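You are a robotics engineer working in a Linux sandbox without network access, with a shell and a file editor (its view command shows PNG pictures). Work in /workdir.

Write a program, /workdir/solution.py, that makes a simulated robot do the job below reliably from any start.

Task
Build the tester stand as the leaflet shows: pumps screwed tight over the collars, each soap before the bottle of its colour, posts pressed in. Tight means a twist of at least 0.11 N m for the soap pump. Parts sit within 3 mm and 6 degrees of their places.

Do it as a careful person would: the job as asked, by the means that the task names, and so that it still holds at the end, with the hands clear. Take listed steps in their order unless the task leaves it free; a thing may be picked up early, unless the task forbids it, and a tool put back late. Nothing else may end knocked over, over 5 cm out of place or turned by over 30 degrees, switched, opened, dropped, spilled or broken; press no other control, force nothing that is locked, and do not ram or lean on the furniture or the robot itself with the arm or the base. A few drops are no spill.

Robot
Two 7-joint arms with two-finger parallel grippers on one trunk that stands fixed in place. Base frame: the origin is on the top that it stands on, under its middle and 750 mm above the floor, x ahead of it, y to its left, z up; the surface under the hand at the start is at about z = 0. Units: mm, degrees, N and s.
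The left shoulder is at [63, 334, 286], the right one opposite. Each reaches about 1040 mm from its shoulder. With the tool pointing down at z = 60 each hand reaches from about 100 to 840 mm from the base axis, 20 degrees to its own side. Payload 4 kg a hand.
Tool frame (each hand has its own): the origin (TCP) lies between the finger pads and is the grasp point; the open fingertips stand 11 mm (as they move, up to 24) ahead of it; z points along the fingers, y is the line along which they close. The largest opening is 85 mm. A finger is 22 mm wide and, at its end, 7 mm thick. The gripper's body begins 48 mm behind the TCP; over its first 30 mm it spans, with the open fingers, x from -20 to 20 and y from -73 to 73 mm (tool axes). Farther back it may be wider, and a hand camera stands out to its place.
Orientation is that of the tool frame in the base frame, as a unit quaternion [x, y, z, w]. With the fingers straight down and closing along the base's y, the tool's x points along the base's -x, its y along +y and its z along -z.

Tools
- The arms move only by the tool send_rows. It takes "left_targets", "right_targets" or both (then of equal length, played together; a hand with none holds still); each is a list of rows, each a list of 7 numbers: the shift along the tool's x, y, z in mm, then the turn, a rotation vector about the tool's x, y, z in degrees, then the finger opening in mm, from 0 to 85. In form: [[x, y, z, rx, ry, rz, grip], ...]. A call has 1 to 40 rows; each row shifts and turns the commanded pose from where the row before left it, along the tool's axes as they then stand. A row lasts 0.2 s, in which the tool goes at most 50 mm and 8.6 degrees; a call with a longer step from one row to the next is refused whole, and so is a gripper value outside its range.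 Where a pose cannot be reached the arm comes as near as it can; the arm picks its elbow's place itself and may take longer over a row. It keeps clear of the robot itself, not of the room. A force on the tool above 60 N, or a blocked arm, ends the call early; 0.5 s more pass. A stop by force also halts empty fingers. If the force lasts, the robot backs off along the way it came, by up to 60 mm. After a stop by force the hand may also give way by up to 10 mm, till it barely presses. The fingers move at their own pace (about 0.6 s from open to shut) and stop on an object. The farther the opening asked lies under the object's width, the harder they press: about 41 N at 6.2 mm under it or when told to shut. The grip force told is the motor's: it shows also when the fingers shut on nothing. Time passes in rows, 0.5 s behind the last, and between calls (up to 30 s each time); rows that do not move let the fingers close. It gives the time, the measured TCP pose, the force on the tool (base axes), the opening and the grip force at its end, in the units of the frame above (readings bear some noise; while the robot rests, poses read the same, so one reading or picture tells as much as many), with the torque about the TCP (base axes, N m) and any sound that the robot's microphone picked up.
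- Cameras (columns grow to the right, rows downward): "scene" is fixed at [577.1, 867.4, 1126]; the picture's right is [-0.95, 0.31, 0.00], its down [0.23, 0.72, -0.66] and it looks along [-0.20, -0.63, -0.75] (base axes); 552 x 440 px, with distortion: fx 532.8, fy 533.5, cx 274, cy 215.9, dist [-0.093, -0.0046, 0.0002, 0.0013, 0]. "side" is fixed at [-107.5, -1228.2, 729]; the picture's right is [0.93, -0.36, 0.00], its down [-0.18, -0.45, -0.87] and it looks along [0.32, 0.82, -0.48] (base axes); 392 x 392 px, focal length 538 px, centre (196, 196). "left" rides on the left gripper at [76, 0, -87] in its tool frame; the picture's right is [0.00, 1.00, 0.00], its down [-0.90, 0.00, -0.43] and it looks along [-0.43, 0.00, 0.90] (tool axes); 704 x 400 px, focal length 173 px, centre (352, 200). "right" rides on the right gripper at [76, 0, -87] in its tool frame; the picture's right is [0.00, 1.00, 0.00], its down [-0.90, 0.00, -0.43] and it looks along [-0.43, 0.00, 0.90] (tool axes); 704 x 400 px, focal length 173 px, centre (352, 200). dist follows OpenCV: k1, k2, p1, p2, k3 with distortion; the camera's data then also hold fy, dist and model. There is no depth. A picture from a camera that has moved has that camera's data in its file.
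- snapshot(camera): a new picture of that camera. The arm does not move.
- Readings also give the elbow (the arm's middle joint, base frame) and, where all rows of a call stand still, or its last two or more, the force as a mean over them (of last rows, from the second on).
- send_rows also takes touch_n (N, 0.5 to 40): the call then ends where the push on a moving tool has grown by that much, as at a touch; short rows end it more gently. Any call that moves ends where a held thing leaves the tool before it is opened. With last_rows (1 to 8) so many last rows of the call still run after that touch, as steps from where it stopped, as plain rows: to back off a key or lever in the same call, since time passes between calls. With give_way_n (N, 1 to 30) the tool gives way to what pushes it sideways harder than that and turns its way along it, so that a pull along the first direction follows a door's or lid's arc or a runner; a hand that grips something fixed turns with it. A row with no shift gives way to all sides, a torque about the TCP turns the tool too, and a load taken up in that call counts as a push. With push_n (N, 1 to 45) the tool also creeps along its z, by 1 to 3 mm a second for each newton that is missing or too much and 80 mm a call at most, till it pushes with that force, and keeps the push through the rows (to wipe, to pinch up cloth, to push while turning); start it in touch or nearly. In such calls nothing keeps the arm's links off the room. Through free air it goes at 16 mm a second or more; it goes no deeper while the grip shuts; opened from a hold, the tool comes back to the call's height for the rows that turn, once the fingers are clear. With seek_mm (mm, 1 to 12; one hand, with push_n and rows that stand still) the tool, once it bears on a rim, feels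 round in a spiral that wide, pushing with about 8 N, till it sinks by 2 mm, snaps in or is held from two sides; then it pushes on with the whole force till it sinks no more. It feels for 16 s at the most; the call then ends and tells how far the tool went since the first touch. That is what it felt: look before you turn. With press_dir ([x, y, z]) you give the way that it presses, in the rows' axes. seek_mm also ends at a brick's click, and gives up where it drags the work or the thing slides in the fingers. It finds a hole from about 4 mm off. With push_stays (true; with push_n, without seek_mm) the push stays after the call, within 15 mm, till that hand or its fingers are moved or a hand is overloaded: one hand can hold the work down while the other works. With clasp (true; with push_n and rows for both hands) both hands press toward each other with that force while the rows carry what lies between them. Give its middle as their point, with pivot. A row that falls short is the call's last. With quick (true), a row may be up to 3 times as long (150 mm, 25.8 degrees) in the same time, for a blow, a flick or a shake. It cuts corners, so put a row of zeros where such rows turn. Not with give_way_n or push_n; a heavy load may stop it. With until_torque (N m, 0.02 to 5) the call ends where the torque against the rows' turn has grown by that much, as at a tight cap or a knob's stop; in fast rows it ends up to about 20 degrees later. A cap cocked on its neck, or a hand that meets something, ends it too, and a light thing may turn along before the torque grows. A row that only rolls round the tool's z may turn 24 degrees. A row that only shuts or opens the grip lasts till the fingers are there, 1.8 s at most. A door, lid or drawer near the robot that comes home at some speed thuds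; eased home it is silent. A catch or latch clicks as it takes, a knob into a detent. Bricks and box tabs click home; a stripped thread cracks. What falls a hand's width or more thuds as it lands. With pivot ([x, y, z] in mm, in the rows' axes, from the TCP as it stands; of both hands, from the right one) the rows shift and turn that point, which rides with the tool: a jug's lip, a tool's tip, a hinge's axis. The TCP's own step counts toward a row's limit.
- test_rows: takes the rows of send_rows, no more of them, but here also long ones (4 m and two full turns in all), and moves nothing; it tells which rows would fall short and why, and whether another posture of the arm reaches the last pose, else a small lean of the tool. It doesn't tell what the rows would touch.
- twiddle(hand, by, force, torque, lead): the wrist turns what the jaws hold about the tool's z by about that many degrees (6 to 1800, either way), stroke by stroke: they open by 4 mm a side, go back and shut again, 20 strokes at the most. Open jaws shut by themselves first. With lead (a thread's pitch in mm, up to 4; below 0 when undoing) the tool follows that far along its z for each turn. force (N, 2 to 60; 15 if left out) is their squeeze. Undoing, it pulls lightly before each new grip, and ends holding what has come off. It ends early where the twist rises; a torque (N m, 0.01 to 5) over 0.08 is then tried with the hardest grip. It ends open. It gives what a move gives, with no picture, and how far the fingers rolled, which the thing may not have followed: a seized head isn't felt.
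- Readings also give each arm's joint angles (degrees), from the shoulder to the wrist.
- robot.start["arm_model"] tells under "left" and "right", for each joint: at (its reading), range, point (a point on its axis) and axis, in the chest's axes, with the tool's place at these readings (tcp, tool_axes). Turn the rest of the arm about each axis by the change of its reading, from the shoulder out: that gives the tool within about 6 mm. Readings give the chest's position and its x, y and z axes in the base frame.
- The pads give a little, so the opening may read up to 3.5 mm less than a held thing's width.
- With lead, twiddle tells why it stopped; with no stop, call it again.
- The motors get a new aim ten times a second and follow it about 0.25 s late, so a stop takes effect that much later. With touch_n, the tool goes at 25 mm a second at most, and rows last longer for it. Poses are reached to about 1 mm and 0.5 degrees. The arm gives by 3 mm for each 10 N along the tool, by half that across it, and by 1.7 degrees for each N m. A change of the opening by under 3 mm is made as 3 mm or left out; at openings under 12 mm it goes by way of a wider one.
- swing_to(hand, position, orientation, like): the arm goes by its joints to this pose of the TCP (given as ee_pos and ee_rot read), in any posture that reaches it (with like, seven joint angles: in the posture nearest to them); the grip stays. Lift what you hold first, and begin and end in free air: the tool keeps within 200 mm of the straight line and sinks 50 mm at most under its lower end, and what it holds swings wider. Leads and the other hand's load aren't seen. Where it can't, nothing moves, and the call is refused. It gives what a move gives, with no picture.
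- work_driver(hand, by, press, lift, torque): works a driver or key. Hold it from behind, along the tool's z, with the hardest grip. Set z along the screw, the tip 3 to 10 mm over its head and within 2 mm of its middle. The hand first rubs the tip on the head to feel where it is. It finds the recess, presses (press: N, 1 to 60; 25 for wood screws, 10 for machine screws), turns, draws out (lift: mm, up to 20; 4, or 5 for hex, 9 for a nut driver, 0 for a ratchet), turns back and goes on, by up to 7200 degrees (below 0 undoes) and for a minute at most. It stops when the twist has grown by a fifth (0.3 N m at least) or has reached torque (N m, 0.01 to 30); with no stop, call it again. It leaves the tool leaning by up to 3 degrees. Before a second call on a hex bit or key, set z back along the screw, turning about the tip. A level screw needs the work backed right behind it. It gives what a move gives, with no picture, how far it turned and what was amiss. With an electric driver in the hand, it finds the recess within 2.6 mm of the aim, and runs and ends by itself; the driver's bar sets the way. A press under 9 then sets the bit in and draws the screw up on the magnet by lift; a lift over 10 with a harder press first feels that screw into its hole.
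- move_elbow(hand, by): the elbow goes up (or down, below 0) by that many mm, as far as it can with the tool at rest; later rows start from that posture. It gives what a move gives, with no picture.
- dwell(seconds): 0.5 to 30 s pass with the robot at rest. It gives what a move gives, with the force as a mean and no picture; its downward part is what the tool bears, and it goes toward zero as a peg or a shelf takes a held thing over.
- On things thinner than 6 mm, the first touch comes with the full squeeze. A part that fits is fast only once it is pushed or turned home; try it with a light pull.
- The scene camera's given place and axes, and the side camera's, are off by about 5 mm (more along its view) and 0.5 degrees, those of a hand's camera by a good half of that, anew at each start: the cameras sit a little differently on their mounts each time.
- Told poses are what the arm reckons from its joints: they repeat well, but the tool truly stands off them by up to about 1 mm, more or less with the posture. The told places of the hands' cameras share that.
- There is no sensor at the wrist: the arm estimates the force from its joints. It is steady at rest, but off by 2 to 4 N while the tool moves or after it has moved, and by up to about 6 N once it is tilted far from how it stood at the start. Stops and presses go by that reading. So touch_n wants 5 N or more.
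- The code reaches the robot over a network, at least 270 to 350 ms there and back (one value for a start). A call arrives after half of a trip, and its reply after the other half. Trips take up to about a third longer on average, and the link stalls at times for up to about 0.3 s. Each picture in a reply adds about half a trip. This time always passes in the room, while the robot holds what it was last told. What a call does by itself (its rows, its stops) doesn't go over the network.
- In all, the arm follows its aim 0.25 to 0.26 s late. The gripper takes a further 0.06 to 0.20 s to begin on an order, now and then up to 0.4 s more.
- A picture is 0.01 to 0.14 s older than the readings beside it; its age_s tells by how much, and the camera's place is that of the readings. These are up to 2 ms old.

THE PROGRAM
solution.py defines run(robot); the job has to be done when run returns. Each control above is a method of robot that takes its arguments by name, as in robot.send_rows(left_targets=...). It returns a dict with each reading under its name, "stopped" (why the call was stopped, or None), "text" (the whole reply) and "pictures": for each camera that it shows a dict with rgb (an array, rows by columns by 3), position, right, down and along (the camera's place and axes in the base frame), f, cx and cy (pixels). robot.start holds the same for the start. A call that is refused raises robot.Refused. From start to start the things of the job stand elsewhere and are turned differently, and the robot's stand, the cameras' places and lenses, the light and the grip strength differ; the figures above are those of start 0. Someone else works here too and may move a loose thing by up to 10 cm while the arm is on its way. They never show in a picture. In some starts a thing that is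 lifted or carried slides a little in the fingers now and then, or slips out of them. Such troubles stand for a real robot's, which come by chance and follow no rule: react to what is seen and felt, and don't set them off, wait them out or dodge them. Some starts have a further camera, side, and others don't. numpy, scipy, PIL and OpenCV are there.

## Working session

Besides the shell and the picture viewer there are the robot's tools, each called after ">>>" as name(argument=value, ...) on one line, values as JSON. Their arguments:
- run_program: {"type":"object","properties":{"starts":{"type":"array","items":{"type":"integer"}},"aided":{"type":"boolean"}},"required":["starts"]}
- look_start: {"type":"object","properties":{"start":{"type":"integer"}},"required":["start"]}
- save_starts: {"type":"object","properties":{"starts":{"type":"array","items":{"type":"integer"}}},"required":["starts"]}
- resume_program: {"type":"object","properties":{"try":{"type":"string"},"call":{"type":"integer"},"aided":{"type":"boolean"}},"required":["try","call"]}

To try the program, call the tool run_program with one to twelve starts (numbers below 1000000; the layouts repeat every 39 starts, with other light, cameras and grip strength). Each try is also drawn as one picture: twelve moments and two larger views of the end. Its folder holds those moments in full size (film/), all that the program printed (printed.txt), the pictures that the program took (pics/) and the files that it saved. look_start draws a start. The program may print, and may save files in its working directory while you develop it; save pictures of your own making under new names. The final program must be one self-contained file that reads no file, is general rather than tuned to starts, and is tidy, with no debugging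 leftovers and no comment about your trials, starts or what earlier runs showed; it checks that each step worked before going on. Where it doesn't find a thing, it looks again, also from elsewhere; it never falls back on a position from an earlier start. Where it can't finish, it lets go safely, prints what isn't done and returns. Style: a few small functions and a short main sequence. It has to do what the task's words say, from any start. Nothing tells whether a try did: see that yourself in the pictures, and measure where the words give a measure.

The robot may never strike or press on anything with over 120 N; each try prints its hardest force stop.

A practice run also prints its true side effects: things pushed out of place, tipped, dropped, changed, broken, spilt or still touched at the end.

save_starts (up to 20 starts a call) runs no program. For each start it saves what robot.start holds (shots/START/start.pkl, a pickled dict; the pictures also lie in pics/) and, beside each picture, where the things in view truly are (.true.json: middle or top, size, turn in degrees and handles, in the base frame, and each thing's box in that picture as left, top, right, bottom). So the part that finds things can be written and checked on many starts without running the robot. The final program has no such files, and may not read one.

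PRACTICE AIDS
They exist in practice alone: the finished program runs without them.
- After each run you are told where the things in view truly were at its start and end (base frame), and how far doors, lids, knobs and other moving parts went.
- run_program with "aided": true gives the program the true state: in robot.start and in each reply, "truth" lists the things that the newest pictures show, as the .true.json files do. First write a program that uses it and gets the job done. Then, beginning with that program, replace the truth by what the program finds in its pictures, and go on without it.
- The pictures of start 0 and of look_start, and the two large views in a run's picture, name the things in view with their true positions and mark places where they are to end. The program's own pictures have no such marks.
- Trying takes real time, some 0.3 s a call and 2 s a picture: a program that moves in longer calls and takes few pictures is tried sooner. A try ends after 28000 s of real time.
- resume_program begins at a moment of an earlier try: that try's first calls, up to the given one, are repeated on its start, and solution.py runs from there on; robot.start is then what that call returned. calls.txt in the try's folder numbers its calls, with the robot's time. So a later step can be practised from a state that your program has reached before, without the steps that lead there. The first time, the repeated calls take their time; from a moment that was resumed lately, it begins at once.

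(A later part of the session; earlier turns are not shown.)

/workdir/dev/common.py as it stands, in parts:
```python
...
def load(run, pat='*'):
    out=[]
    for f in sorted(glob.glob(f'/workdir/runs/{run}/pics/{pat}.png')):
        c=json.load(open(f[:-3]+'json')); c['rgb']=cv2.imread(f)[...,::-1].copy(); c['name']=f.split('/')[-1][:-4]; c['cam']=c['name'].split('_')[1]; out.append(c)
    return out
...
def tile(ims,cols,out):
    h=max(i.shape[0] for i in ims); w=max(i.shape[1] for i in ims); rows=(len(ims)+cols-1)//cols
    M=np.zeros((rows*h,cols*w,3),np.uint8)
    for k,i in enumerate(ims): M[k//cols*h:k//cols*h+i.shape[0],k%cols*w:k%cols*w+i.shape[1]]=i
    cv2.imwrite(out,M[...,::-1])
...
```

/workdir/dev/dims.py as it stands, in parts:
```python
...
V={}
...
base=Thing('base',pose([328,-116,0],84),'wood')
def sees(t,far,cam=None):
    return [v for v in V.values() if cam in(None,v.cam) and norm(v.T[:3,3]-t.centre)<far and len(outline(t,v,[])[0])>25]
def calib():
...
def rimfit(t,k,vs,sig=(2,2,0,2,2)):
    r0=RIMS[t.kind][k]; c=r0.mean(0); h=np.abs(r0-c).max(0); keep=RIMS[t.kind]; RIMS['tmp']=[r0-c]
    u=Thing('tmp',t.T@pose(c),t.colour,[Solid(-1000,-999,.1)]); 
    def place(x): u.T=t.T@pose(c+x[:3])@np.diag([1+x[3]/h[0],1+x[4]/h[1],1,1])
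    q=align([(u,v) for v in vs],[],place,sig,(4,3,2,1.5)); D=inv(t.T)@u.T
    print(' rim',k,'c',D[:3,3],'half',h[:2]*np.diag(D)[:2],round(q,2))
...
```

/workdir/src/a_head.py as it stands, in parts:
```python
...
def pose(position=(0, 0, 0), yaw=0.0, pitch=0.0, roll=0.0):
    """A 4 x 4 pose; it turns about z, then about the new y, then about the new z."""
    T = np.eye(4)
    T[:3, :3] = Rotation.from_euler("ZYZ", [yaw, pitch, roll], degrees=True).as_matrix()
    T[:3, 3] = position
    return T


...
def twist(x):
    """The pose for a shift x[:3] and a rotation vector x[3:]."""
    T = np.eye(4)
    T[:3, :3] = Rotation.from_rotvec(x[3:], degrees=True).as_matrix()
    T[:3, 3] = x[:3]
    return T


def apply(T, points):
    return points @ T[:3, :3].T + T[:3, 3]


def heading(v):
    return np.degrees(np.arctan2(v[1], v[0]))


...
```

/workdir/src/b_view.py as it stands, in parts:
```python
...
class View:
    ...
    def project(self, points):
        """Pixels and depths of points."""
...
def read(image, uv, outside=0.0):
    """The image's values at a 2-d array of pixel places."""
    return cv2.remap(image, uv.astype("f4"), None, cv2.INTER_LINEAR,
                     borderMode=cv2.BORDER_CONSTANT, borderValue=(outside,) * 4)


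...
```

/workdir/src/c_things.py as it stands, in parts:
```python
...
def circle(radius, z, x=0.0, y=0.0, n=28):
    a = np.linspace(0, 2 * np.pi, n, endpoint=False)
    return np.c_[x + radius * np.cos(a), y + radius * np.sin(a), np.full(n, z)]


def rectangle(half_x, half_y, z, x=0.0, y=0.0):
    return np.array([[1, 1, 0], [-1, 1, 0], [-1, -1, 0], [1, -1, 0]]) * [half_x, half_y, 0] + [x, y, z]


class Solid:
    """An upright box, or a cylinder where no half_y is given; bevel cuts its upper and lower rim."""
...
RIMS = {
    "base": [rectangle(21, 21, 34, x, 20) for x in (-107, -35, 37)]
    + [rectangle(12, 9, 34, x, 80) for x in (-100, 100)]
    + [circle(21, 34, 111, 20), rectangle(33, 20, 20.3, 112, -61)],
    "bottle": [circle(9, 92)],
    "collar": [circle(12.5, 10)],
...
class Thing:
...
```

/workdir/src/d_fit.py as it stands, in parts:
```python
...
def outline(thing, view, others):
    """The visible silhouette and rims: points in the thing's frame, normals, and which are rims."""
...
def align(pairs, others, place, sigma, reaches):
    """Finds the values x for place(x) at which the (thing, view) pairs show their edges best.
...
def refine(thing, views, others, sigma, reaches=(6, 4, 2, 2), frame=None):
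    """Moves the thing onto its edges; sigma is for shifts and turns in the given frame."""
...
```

View /workdir/view/a.png

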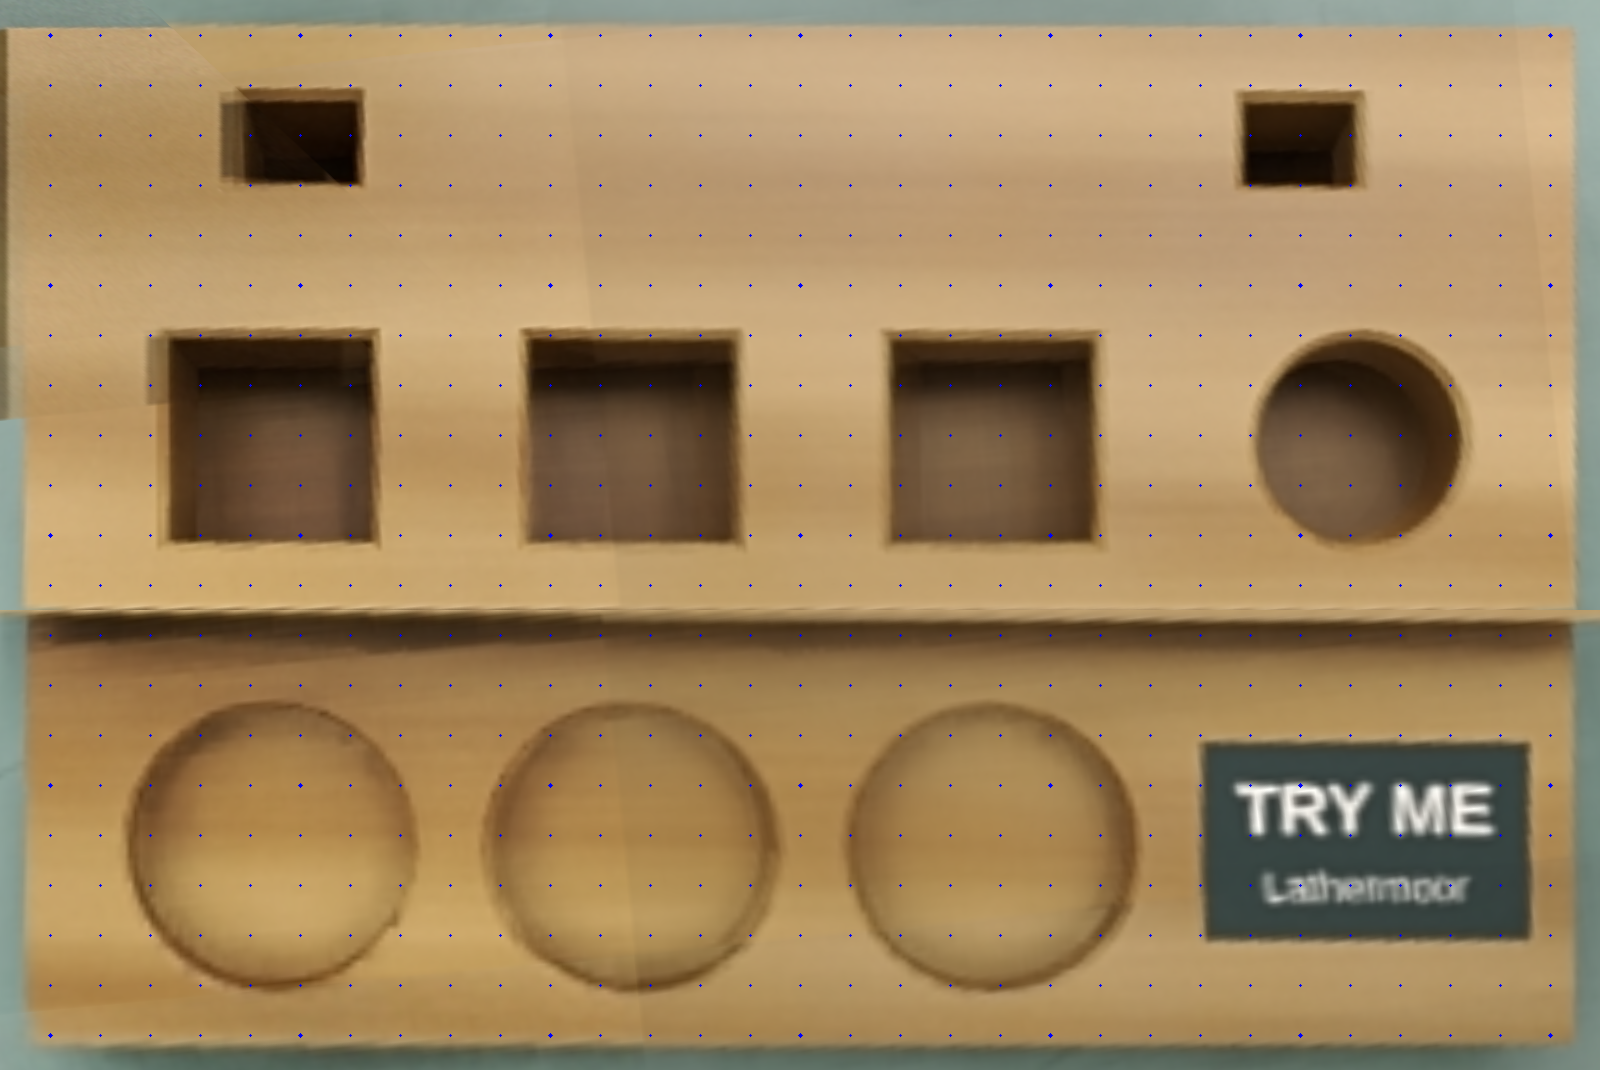

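```bash
cd /workdir; python3 - <<'E'
s=open('/workdir/src/c_things.py').read()
s=s.replace('''[rectangle(21, 21, 34, x, 20) for x in (-107, -35, 37)]
    + [rectangle(12, 9, 34, x, 80) for x in (-100, 100)]
    + [circle(21, 34, 111, 20), rectangle(33, 20, 20.3, 112, -61)],''','''[rectangle(20.7, 20.7, 34.4, x, 19) for x in (-106, -34, 38)]
    + [rectangle(11.4, 8.4, 34.4, x, 79) for x in (-100, 100)]
    + [circle(20.7, 34.6, 112, 19), rectangle(32.8, 19.8, 20.2, 113, -61)],''')
open('/workdir/src/c_things.py','w').write(s)
E
cat > dev/dims2.py <<'E'
exec(open('dev/dims.py').read().split("if __name__")[0])
for i in range(2): calib()
vs=sees(base,330)
for k in range(7): rimfit(base,k,vs,(2,2,3,2,2))
pickle.dump({k:v.T for k,v in V.items()},open('dev/cal0.pkl','wb'))
T0=base.T.copy()
for k,v in V.items():
    if v in sees(base,420):
        base.T=T0.copy(); q=refine(base,[v],[],[5,5,5,0,0,2]); print(k,v.T[:3,3].round(),round(heading(v.T[:,0])),round(q,2),(base.T-T0)[:3,3],round(heading(base.T[:,0]),2))
base.T=T0
RIMS['base']+=[circle(29.3,19,x,-62.5) for x in (-106,-34,38)]
for k in range(7,10): rimfit(base,k,vs,(2,2,0,2,2))
E
python3 dev/dims2.py
```

```text
calib 25 0.9137917757034302 [ 327.37 -116.52    0.  ] 83.9468625723849
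left [-3.42  0.1  -1.36] [-0.53  0.04  0.15]
right [-3.23 -2.15  5.96] [-0.28  0.05  0.05]
calib 25 0.9163824915885925 [ 327.36 -116.53    0.  ] 83.9445571266771
left [-3.43  0.07 -1.37] [-0.54  0.04  0.15]
right [-3.21 -2.24  6.  ] [-0.29  0.05  0.06]
 rim 0 c [-105.91   19.03   34.71] half [20.64 20.54] 0.86
 rim 1 c [-33.87  18.96  34.56] half [20.74 20.52] 0.89
 rim 2 c [38.41 18.97 34.21] half [20.89 20.57] 0.96
 rim 3 c [-100.58   79.36   33.64] half [11.94  8.52] 0.79
 rim 4 c [99.96 78.74 34.93] half [11.31  8.42] 0.96
 rim 5 c [112.02  18.77  35.06] half [20.71 20.8 ] 0.96
 rim 6 c [113.24 -61.15  19.95] half [32.7  19.75] 1.0
4:038l [ 330. -119.  261.] 90 1.0 [-0.09  0.1  -0.21] 83.96
4:041l [331. -43. 200.] 90 0.99 [ 0.25 -0.09  0.05] 83.96
4:045l [ 329. -193.  201.] 89 1.0 [-0.06  0.    0.07] 83.89
4:050l [399. 156. 301.] 90 1.0 [ 0.29 -0.8  -0.35] 84.12
4:061l [289. 253. 201.] 89 0.93 [ 0.37 -1.46  1.82] 84.15
4:064l [319. 157. 231.] 90 0.92 [-0.2  -1.24 -0.58] 84.01
4:069r [ 439. -373.  214.] 90 0.91 [-0.51  1.11 -3.46] 83.88
4:073r [ 329. -403.  194.] 90 0.97 [-2.35  2.65 -3.86] 83.97
4:077r [ 399. -464.  213.] 90 1.0 [-0.13 -0.11 -0.1 ] 83.98
8:003l [414. 115. 331.] 90 0.98 [ 0.1  -0.54 -0.19] 83.99
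8:007l [409. 114. 271.] 90 1.0 [-0.08 -0.39  0.48] 83.97
8:012l [249. 115. 250.] 90 1.0 [-0.23 -0.51 -0.31] 84.0
8:037l [328. -59. 261.] 0 1.0 [-0.03  0.27 -0.17] 83.86
8:040l [ 327. -114.  201.] 0 1.0 [-0.06  0.38 -0.15] 83.84
8:046r [ 331. -444.  173.] 90 0.97 [-0.52  0.23 -0.08] 84.01
8:050r [ 229. -403.  123.] 90 0.98 [ 0.06 -0.09  0.4 ] 83.92
8:053r [ 218. -381.  121.] 90 0.97 [ 0.37  2.68 -2.82] 83.84
8:066r [ 427. -456.  193.] -90 0.91 [0.85 1.28 1.12] 83.94
8:070r [ 380. -114.  255.] -90 0.99 [ 0.53  1.04 -2.28] 83.97
 rim 7 c [-105.24  -62.66   19.  ] half [29.18 29.3 ] 0.86
 rim 8 c [-33.13 -62.82  19.  ] half [29.22 29.32] 0.95
 rim 9 c [ 38.32 -62.71  19.  ] half [29.66 29.25] 0.99
```

```bash
cd /workdir; cat > dev/dims3.py <<'E'
exec(open('dev/dims.py').read().split("if __name__")[0])
base.T=pose([327.4,-116.5,0],83.95)
for k,v in V.items():
    if v.cam=='right' and v in sees(base,620):
        def place(x): v.T=v.told@twist(x)
        q=align([(base,v)],[],place,[4,4,4,.5,.5,.5],(10,8,6,4,3,2,2)); D=inv(v.told)@v.T
        print(k,v.told[:3,3].round(),len(outline(base,v,[])[0]),round(q,2),D[:3,3],Rotation.from_matrix(D[:3,:3]).as_rotvec(degrees=True))
E
python3 dev/dims3.py
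```

```text
4:069r [ 440. -370.  220.] 98 0.91 [-3.67  0.51  1.34] [-0.19 -0.19 -0.1 ]
4:073r [ 329. -400.  201.] 65 0.99 [-5.94  1.61  2.21] [-0.27 -0.05  0.05]
4:077r [ 400. -461.  220.] 67 0.99 [-3.33 -0.67  2.7 ] [-0.15 -0.35 -0.07]
8:046r [ 330. -440.  179.] 93 0.98 [-4.2  -1.67  3.08] [-0.37 -0.27  0.02]
8:050r [ 229. -400.  129.] 64 1.0 [-3.7  -0.63  4.69] [-0.06 -0.27 -0.21]
8:053r [ 217. -378.  127.] 59 1.0 [-5.86  0.14  2.45] [-0.08 -0.22 -0.2 ]
8:066r [ 426. -459.  199.] 33 0.82 [ 2.14 -0.25  1.93] [0.01 0.21 0.02]
8:070r [ 380. -117.  261.] 137 0.99 [-1.3   0.42  4.35] [ 0.09 -0.1   0.03]
7:011r [216. 228. 419.] 92 1.0 [-3.16 -0.41 -2.21] [ 0.05 -0.21  0.23]
7:013r [520. -11. 421.] 101 0.94 [-1.32  0.43  1.14] [ 0.1   0.09 -0.42]
7:016r [ 522. -248.  423.] 108 0.79 [-1.79 -0.06  3.58] [ 0.05  0.05 -0.06]
7:018r [ 524. -489.  422.] 35 0.84 [-0.62 -2.39 -0.47] [ 0.3  -0.11  0.11]
7:021r [ 257. -524.  422.] 78 0.96 [ 0.8  -0.77  1.51] [-0.11 -0.06  0.01]
```

```bash
cd /workdir; cat > dev/dims4.py <<'E'
exec(open('dev/dims.py').read().split("if __name__")[0])
for k,T in pickle.load(open('dev/cal0.pkl','rb')).items(): V[k].T=T
def scalefit(t,vs,sig,oth=[],reaches=(8,6,4,3,2,2)):
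    T0=t.T.copy(); h=t.solids[0].half*[1,1,2]
    def place(x): t.T=T0@twist([*x[:3],0,0,x[3]])@np.diag([*(1+x[4:]/h),1])
    q=align([(t,v) for v in vs],oth,place,sig,reaches)
    print(t,len(vs),round(q,2),t.T[:3,3],round(heading(t.T[:,0]),1),'size',h*norm(t.T[:3,:3],axis=0))
L=lambda t,f:sees(t,f,'left')
SHAPES['x']=[Solid(0,4,135,22)]
# triangulate by hand: rack top corners and post top
def tri(obs):
    A=0;b=0
    for k,(u,w) in obs:
        v=V[k]; d=v.T[:3,:3]@np.r_[(np.array([u,w])-v.centre)/v.f,1]; d/=norm(d); M=np.eye(3)-np.outer(d,d); A=A+M;b=b+M@v.T[:3,3]
    return np.linalg.solve(A,b)
c=lambda x,y,ox,oy:((x-ox)/1.5+212-.5,(y-oy)/1.5-.5)
print('rack corner',tri([('8:003l',c(181,212,0,0)),('8:007l',c(591,257,420,0)),('8:012l',c(1020,311,840,0))]),tri([('8:003l',c(182,261,0,0)),('8:007l',c(590,317,420,0)),('8:012l',c(1021,351,840,0))]))
d=lambda x,y,ox,oy:((x-ox)/1.6+100-.5,(y-oy)/1.6-.5)
print('rack far',tri([('4:050l',d(1474,224,806,0)),('4:053l',d(497,668,0,464))]),tri([('4:050l',d(1460,282,806,0)),('4:053l',d(490,742,0,464))]))
print('post tops',tri([('8:003l',c(210,234,0,0)),('8:007l',c(630,285,420,0)),('4:050l',d(1133,248,806,0))]),tri([('8:003l',c(277,234,0,0)),('8:007l',c(725,287,420,0)),('4:050l',d(1218,250,806,0))]))
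print('holes',[tri([('4:050l',d(*a,806,0)),('4:053l',d(*b,0,464))]) for a,b in [((1281,249),(261,700)),((1354,250),(352,702)),((1427,252),(443,705))]])
print('pump tip',tri([('8:023l',c(286,540,0,390)),('8:027l',c(701,565,420,390)),('4:061l',d(510,1113,0,928))]),'head',tri([('8:023l',c(148,716,0,390)),('4:064l',d(1318,958,806,928)),('4:061l',d(356,976,0,928))]))
b=Thing('bottle',pose([326,163,0],-105),'pink'); print(refine(b,L(b,300),[],[3,3,0,0,0,5]),b.T[:3,3],heading(b.T[:,0])); rimfit(b,0,L(b,300),(1,1,3,2,2))
r=Thing('collar',pose([256,334,0]),'red'); print(refine(r,L(r,300),[],[3,3,0,0,0,0]),r.T[:3,3]); rimfit(r,0,L(r,250),(1,1,1,2,2))
S=10; ims=[]
def ortho(v,F,x0,x1,y0,y1):
    X,Y=np.meshgrid(np.arange(x0,x1,1/S),np.arange(y1,y0,-1/S)); im=cv2.remap(v.rgb,v.project(apply(F,np.dstack([X,Y,0*X])))[0].astype('f4'),None,cv2.INTER_CUBIC)
    for x in range(x0,x1,5):
        for y in range(y0,y1,5): cv2.circle(im,((x-x0)*S,(y1-y)*S),2 if x%10==0 and y%10==0 else 1,(0,0,255) if x and y else (255,0,0),-1)
    return im
F=pose([232,266,14.5],-127+8)
ims=[ortho(V[k],F,-70,70,-25,30) for k in('8:023l','4:061l')]
tile(ims,1,'view/a.png')
E
python3 dev/dims4.py
```

```text
rack corner [380.78  87.97  81.2 ] [424.74  87.32  84.12]
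rack far [387.86 351.35  86.28] [430.65 350.69  87.32]
post tops [403.7  114.67 143.59] [404.46 161.05 145.2 ]
holes [array([405.57, 210.55,  86.31]), array([406.57, 265.54,  86.39]), array([408.23, 320.56,  86.83])]
pump tip [261.69 313.09  18.03] head [193.21 225.2   15.54]
0.439652681350708 [326.05 162.9    0.  ] -104.69927287661473
 rim 0 c [ 0.25 -0.79 92.31] half [8.25 8.21] 0.99
0.7498352527618408 [255.79 334.58   0.  ]
 rim 0 c [ 0.07 -0.12 10.  ] half [11.94 11.82] 0.95
```

View /workdir/view/a.png

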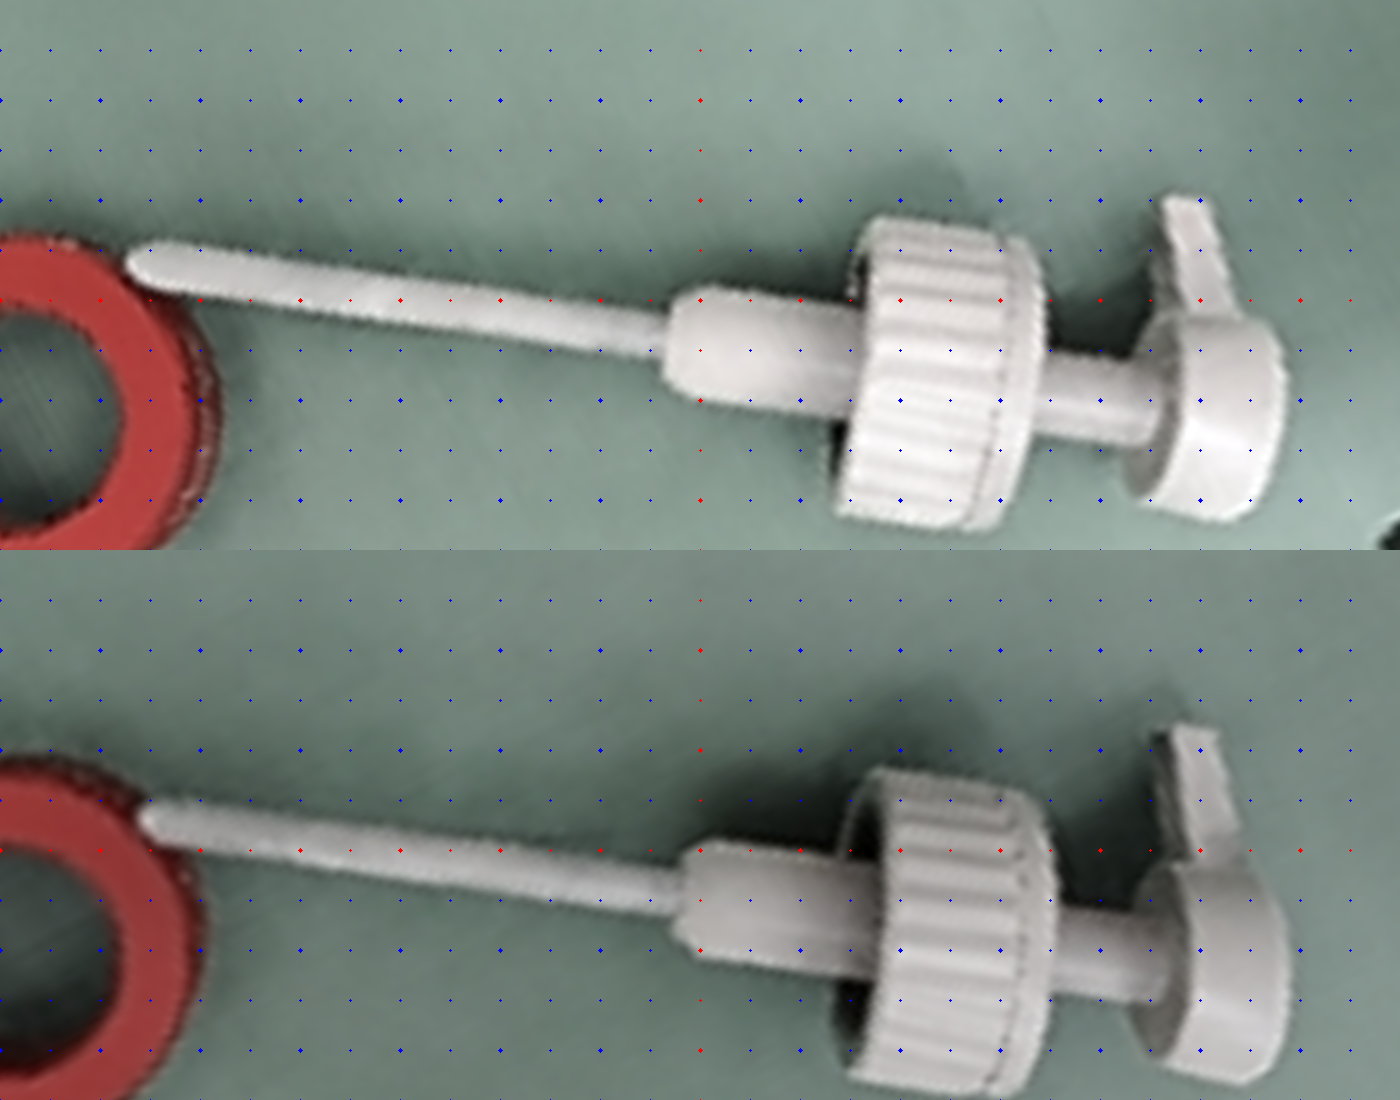

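```bash
cd /workdir; ls; ls src dev runs; wc -l src/*.py dev/*.py
```

```text
dev
pics
runs
shots
solution.py
src
start0
view
dev:
base.py
cal0.pkl
common.py
dims.py
dims2.py
dims3.py
dims4.py
lay.py
leaf.py
mont.py
ortho0.py
survey0.py
t1.py
t2.py
t3.py
tab.py
tab2.py

runs:
003_start0
004_start0
005_start4
006_start2
006_start4
007_start0
007_start1
007_start10
007_start11
007_start14
007_start18
007_start20
007_start22
007_start3
007_start37
007_start4
007_start6
008_start0

src:
a_head.py
b_view.py
c_things.py
d_fit.py
   47 src/a_head.py
  118 src/b_view.py
   87 src/c_things.py
  111 src/d_fit.py
   32 dev/base.py
   21 dev/common.py
   33 dev/dims.py
   12 dev/dims2.py
    7 dev/dims3.py
   33 dev/dims4.py
   18 dev/lay.py
    9 dev/leaf.py
   19 dev/mont.py
   29 dev/ortho0.py
   51 dev/survey0.py
    6 dev/t1.py
   17 dev/t2.py
   29 dev/t3.py
   19 dev/tab.py
   35 dev/tab2.py
  733 total
```

```bash
cd /workdir; cat src/a_head.py src/b_view.py src/c_things.py src/d_fit.py
```

```text
"""Builds the tester stand of the leaflet with two arms. Units: mm, degrees, N."""
import cv2
import numpy as np
from scipy.ndimage import gaussian_filter1d
from scipy.spatial.transform import Rotation

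HANDS = ("left", "right")
UP = np.array([0.0, 0.0, 1.0])


# ---------------------------------------------------------------- poses

def pose(position=(0, 0, 0), yaw=0.0, pitch=0.0, roll=0.0):
    """A 4 x 4 pose; it turns about z, then about the new y, then about the new z."""
    T = np.eye(4)
    T[:3, :3] = Rotation.from_euler("ZYZ", [yaw, pitch, roll], degrees=True).as_matrix()
    T[:3, 3] = position
    return T


def shifted(T, shift):
    T = T.copy()
    T[..., :3, 3] += shift
    return T


def twist(x):
    """The pose for a shift x[:3] and a rotation vector x[3:]."""
    T = np.eye(4)
    T[:3, :3] = Rotation.from_rotvec(x[3:], degrees=True).as_matrix()
    T[:3, 3] = x[:3]
    return T


def apply(T, points):
    return points @ T[:3, :3].T + T[:3, 3]


def heading(v):
    return np.degrees(np.arctan2(v[1], v[0]))


def wrap(angle, period=360.0):
    return (angle + period / 2) % period - period / 2


inv, norm = np.linalg.inv, np.linalg.norm


# ---------------------------------------------------------------- pictures

def log_colour(rgb, blur):
    """Per pixel log(G / R), log(G / B) and log(G)."""
    L = np.log(cv2.GaussianBlur(rgb.astype("f4"), (0, 0), blur) + 4)
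    return np.dstack([L[..., 1] - L[..., 0], L[..., 1] - L[..., 2], L[..., 1]])


def settle(colours, centre, radius):
    """The mode of the colours next to a guess of its hue."""
    for _ in range(5):
        near = colours[norm(colours[:, :2] - centre[:2], axis=1) < radius]
        if len(near) < 60:
            break
        centre = np.median(near, axis=0)
    return centre


def table_colour(rgb, known=None):
    """The green of the table, which serves as the white card of each picture."""
    colours = log_colour(rgb, 1.2)[::3, ::3].reshape(-1, 3)
    colours = colours[colours[:, 2] > 3.9]
    if known is None:
        grey = settle(colours, np.array([-0.02, 0.04, 5.0]), 0.07)
        known = grey + [0.16, 0.045, 0.0]
    return settle(colours, known, 0.05)


HUES = {  # hue, its tolerance, least saturation
    "wood": (113, 16, 0.22), "yellow": (101, 11, 0.3), "red": (178, 14, 0.3), "pink": (-161, 17, 0.13),
    "teal": (-1, 16, 0.3), "blue": (-48, 20, 0.25),
}


def ramp(x, low, high):
    return np.clip((x - low) / (high - low), 0, 1)


class View:
    """A picture with its camera; colours are told relative to the table's."""

    def __init__(self, data, table):
        self.rgb, self.f = data["rgb"], data["f"]
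        self.scale = np.array([self.f, data.get("fy", self.f)])
        self.centre = np.array([data["cx"], data["cy"]]) - 0.5
        self.dist = data.get("dist")
        self.told = np.eye(4)
        self.told[:3] = np.array([data[k] for k in ("right", "down", "along", "position")]).T
        self.T = self.told
        self.colour = log_colour(self.rgb, 0.7) - table.astype("f4")
        self.shade = self.rgb.astype("f4") / np.float32(np.exp(table[2]))
        self.inside = np.pad(np.ones(np.array(self.rgb.shape[:2]) - 8, "f4"), 4)
        self.free = self.inside.copy()
        self.held, self.maps = None, {}

    def project(self, points):
        """Pixels and depths of points."""
        p = (points - self.T[:3, 3]) @ self.T[:3, :3]
        xy = p[..., :2] / np.maximum(p[..., 2:], 1.0)
        if self.dist is not None:
            r = np.minimum((xy ** 2).sum(-1, keepdims=True), 1.0)
            xy = xy * (1 + self.dist[0] * r + self.dist[1] * r * r)
        return xy * self.scale + self.centre, p[..., 2]

    def sample(self, image, points, outside=0.0):
        return read(image, self.project(points)[0], outside)

    def likeness(self, colour):
        """Per pixel, from 0 to 1, how well it has this colour."""
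        if colour not in self.maps:
            a, b, light = self.colour[..., 0] + 0.14, self.colour[..., 1] + 0.05, self.colour[..., 2]
            saturation = np.hypot(a, b)
            if colour in HUES:
                hue, tolerance, least = HUES[colour]
                off = np.abs(wrap(np.degrees(np.arctan2(b, a)) - hue))
                like = ramp(off, 1.3 * tolerance, 0.7 * tolerance) * ramp(saturation, 0.7 * least, 1.1 * least)
                like *= ramp(light, -2.0, -1.6)
            elif colour == "white":
                like = ramp(a, 0.1, 0.05) * ramp(saturation, 0.16, 0.11) * ramp(light, -0.9, -0.5)
            elif colour == "steel":
                like = ramp(a, 0.1, 0.05) * ramp(saturation, 0.2, 0.13)
            elif colour == "black":
                like = ramp(light, -0.6, -1.0) * ramp(saturation, 0.32, 0.22)
            else:
                like = ramp(light, -0.3, -0.6) * ramp(b, -0.15, -0.08) * ramp(saturation, 0.5, 0.4)
            self.maps[colour] = like.astype("f4")
        return self.maps[colour]

    def table_mask(self):
        c = cv2.GaussianBlur(self.colour, (0, 0), 1.0)
        mask = (np.hypot(c[..., 0], c[..., 1]) < 0.065) & (c[..., 2] > -1.0)
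        return mask.astype("u1")


def read(image, uv, outside=0.0):
    """The image's values at a 2-d array of pixel places."""
    return cv2.remap(image, uv.astype("f4"), None, cv2.INTER_LINEAR,
                     borderMode=cv2.BORDER_CONSTANT, borderValue=(outside,) * 4)


def find_table(views):
    """The table's frame: the origin in its right corner at the wall, x into the wall."""
    grid = np.dstack([*np.mgrid[-600:1200:5.0, -1200:1200:5.0], np.zeros((360, 480))])
    seen = np.zeros(grid.shape[:2], "u1")
    for view in views:
        mask = cv2.morphologyEx(view.table_mask(), cv2.MORPH_OPEN, np.ones((5, 5)))
        seen |= view.sample(mask, grid)
    _, labels, stats, _ = cv2.connectedComponentsWithStats(cv2.dilate(seen, np.ones((5, 5))))
    points = grid[(seen > 0) & (stats[labels, 4] > 1500)]

    def limits(yaw):
        return np.percentile(apply(pose(yaw=-yaw), points[::3]), [0.1, 99.9], axis=0)

    yaw = min(np.arange(-80, 80, 0.5), key=lambda a: np.ptp(limits(a)[:, 0]))
    low, high = limits(yaw)
    return pose(yaw=yaw) @ pose([high[0], low[1], 0])


# ---------------------------------------------------------------- the parts' shapes

def circle(radius, z, x=0.0, y=0.0, n=28):
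    a = np.linspace(0, 2 * np.pi, n, endpoint=False)
    return np.c_[x + radius * np.cos(a), y + radius * np.sin(a), np.full(n, z)]


def rectangle(half_x, half_y, z, x=0.0, y=0.0):
    return np.array([[1, 1, 0], [-1, 1, 0], [-1, -1, 0], [1, -1, 0]]) * [half_x, half_y, 0] + [x, y, z]


class Solid:
    """An upright box, or a cylinder where no half_y is given; bevel cuts its upper and lower rim."""

    def __init__(self, z0, z1, half_x, half_y=None, x=0.0, y=0.0, bevel=0.0):
        self.round = half_y is None
        self.centre = np.array([x, y, (z0 + z1) / 2])
        self.half = np.array([half_x, half_y or half_x, (z1 - z0) / 2])
        levels = [(z0, bevel), (z1, bevel)] + [(z0 + bevel, 0), (z1 - bevel, 0)] * (bevel > 0)
        self.corners = np.vstack([circle(half_x - cut, z, x, y) if self.round else
                                  rectangle(half_x - cut, half_y - cut, z, x, y) for z, cut in levels])

    def distance(self, points):
        p = np.abs(points - self.centre)
        if self.round:
            q = np.stack([np.hypot(p[..., 0], p[..., 1]), p[..., 2]], -1) - self.half[1:]
        else:
            q = p - self.half
        return norm(np.maximum(q, 0), axis=-1) + np.minimum(q.max(-1), 0)

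    def blocks(self, eye, points):
        """Whether it stands between the eye and each of the points."""
        half = self.half * ([0.9, 0.9, 1] if self.round else 1) - 0.5
        ray = points - eye + 1e-9
        a, b = (self.centre - half - eye) / ray, (self.centre + half - eye) / ray
        enter, leave = np.minimum(a, b).max(-1), np.maximum(a, b).min(-1)
        return (enter < leave) & (leave > 0) & (enter < 1)


SHAPES = {
    "base": [Solid(0, 20, 155, 102), Solid(0, 36, 155, 58.5, y=43.5)],
    "bottle": [Solid(0, 72, 20, 20, bevel=1.5), Solid(70, 92, 11.5)],
    "collar": [Solid(0, 10, 19)],
    "pump": [Solid(0, 15, 14.5, bevel=0.7), Solid(15, 30, 4.5), Solid(30, 40, 10, bevel=1),
             Solid(33, 39, 8, 3.5, x=15.5), Solid(-20, 0, 6), Solid(-72, -20, 2.5)],
    "dish": [Solid(0, 18, 28, bevel=1)],
    "soap": [Solid(0, 22, 19.5, bevel=2.5)],
    "holder": [Solid(0, 60, 20), Solid(60, 74, 8)],
    "post": [Solid(0, 170, 13, 10)],
    "sign": [Solid(0, 62, 125, 1.5)],
    "foot": [Solid(0, 22, 35, 20)],
    "rack": [Solid(78, 84, 135, 22), Solid(0, 4, 135, 22), Solid(0, 84, 2, 22, x=133), Solid(0, 84, 2, 22, x=-133)],
}
RIMS = {
    "base": [rectangle(20.7, 20.7, 34.4, x, 19) for x in (-106, -34, 38)]
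    + [rectangle(11.4, 8.4, 34.4, x, 79) for x in (-100, 100)]
    + [circle(20.7, 34.6, 112, 19), rectangle(32.8, 19.8, 20.2, 113, -61)],
    "bottle": [circle(9, 92)],
    "collar": [circle(12.5, 10)],
    "holder": [circle(19, 60)],
}


class Thing:
    def __init__(self, kind, T, colour=None, solids=None):
        self.kind, self.T, self.colour = kind, T, colour
        self.solids = solids or SHAPES[kind]
        self.corners = np.vstack([solid.corners for solid in self.solids])
        self.middle = (self.corners.min(0) + self.corners.max(0)) / 2
        self.radius = norm(self.corners - self.middle, axis=1).max()

    def __repr__(self):
        return f"{self.colour} {self.kind}"

    @property
    def centre(self):
        return apply(self.T, self.middle)

    def distance(self, points):
        local = apply(inv(self.T), points)
        return np.min([solid.distance(local) for solid in self.solids], axis=0)

    def blocks(self, eye, points):
        back = inv(self.T)
        return np.any([s.blocks(apply(back, eye), apply(back, points)) for s in self.solids], axis=0)


# ---------------------------------------------------------------- fitting shapes to edges

def along_loop(view, T, loop):
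    """Points every few pixels along a closed line, with its outward normals in the picture."""
    uv, depth = view.project(apply(T, loop))
    if depth.min() < 15:
        return np.zeros((0, 3)), np.zeros((0, 2))
    step = np.roll(uv, -1, 0) - uv
    length = norm(step, axis=1) + 1e-9
    turn = np.sign((uv[:, 0] * step[:, 1] - uv[:, 1] * step[:, 0]).sum())
    ends = np.cumsum(length)
    at = np.arange(0.7, ends[-1], np.clip(ends[-1] / 70, 2.0, 7.0))
    i = np.searchsorted(ends, at)
    rest = ((ends[i] - at) / length[i])[:, None]
    points = rest * loop[i] + (1 - rest) * np.roll(loop, -1, 0)[i]
    return points, turn * step[i, ::-1] * [1, -1] / length[i, None]


def outline(thing, view, others):
    """The visible silhouette and rims: points in the thing's frame, normals, and which are rims."""
    shape = np.zeros(view.rgb.shape[:2], "u1")
    lines = []
    for solid in thing.solids:
        uv, depth = view.project(apply(thing.T, solid.corners))
        if depth.min() > 15:
            hull = cv2.convexHull(uv.astype("f4"), returnPoints=False)[:, 0]
            cv2.fillConvexPoly(shape, np.int32(uv[hull] * 8), 1, shift=3)
            lines.append((*along_loop(view, thing.T, solid.corners[hull]), False))
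    lines += [(*along_loop(view, thing.T, rim), True) for rim in RIMS.get(thing.kind, [])]
    points = np.vstack([line[0] for line in lines] + [np.zeros((1, 3))])
    normals = np.vstack([line[1] for line in lines] + [np.zeros((1, 2))])
    rim = np.concatenate([np.full(len(line[0]), line[2]) for line in lines] + [[False]])
    world, eye = apply(thing.T, points), view.T[:3, 3]
    uv = view.project(world)[0]
    keep = np.where(rim, ~thing.blocks(eye, world), read(shape, (uv + 2 * normals)[None])[0] == 0)
    keep &= normals.any(1) & (read(view.inside if thing is view.held else view.free, uv[None])[0] > 0.9)
    for other in others:
        ray = thing.centre - eye
        aside = norm(np.cross(other.centre - eye, ray)) / norm(ray)
        if other is not thing and aside < other.radius + thing.radius:
            keep &= ~other.blocks(eye, world)
    return points[keep], normals[keep], rim[keep]


def find_edges(thing, view, others, reach):
    """The outline's points and normals, and for each the pixel and strength of the edge next to it."""
    points, normals, rim = outline(thing, view, others)
    if len(points) < 4:
        return points[:0], normals[:0], normals[:0], np.zeros(0)
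    uv = view.project(apply(thing.T, points))[0]
    s = np.arange(-reach - 3, reach + 3.1, 0.5)
    lines = uv[:, None] + s[:, None] * normals[:, None]
    side = (normals[:, ::-1] * [1, -1])[:, None]
    profile = sum(read(view.shade, lines + k * side) for k in (-0.8, 0, 0.8)) / 3
    slope = gaussian_filter1d(profile, 1.5, axis=1, order=1)
    own = read(view.likeness(thing.colour), lines)
    leaves = np.clip(np.roll(own, 4, 1) - np.roll(own, -4, 1), 0, 1)
    strength = norm(slope, axis=2)
    fitting = np.where(rim[:, None], slope.sum(2) > 0, leaves)
    peak = (strength >= np.roll(strength, 1, 1)) & (strength > np.roll(strength, -1, 1)) & (np.abs(s) <= reach)
    score = peak * np.sqrt(strength) * (0.05 + fitting) * np.exp(-0.5 * (s / reach) ** 2)
    row, best = np.arange(len(uv)), score.argmax(1).clip(1, len(s) - 2)
    a, b, c = (strength[row, best + k] for k in (-1, 0, 1))
    offset = s[best] + 0.25 * np.clip((c - a) / (2 * b - a - c + 1e-9), -1, 1)
    weight = np.minimum(b / 0.025, 1) * np.minimum(0.1 + 2 * fitting[row, best], 1) * (score[row, best] > 0)
    return points, normals, uv + offset[:, None] * normals, weight


def align(pairs, others, place, sigma, reaches):
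    """Finds the values x for place(x) at which the (thing, view) pairs show their edges best.

    sigma tells how far each value may be off. Returns the share of the outline that was matched.
    """
    sigma = np.array(sigma, float)
    x = np.zeros(len(sigma))
    for reach in reaches:
        place(x * sigma)
        edges = [(t, v, *find_edges(t, v, others, reach)) for t, v in pairs]
        weight = np.concatenate([e[5] for e in edges])
        if len(weight) < 10:
            return 0.0

        def miss(y):
            place(y * sigma)
            return np.concatenate([((v.project(apply(t.T, points))[0] - found) * normals).sum(1)
                                   for t, v, points, normals, found, _ in edges])

        start = miss(x)
        J = np.array([(miss(x + 1e-3 * e) - start) / 1e-3 if wide else 0 * start
                      for e, wide in zip(np.eye(len(x)), sigma)]).T
        step, left = 0 * x, start
        for tolerance in np.geomspace(reach, max(reach / 5, 0.5), 6):
            w = weight / (1 + (left / tolerance) ** 2) ** 2
            step = -np.linalg.solve(J.T @ (J * w[:, None]) + np.eye(len(x)), J.T @ (w * start) + x)
            left = start + J @ step
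        x = x + step
    place(x * sigma)
    return float(np.mean(weight * (np.abs(left) < 1.0)))


def refine(thing, views, others, sigma, reaches=(6, 4, 2, 2), frame=None):
    """Moves the thing onto its edges; sigma is for shifts and turns in the given frame."""
    frame = pose(thing.T[:3, 3]) if frame is None else frame
    local = inv(frame) @ thing.T

    def place(x):
        thing.T = frame @ twist(x) @ local

    return align([(thing, view) for view in views], others, place, sigma, reaches)
```

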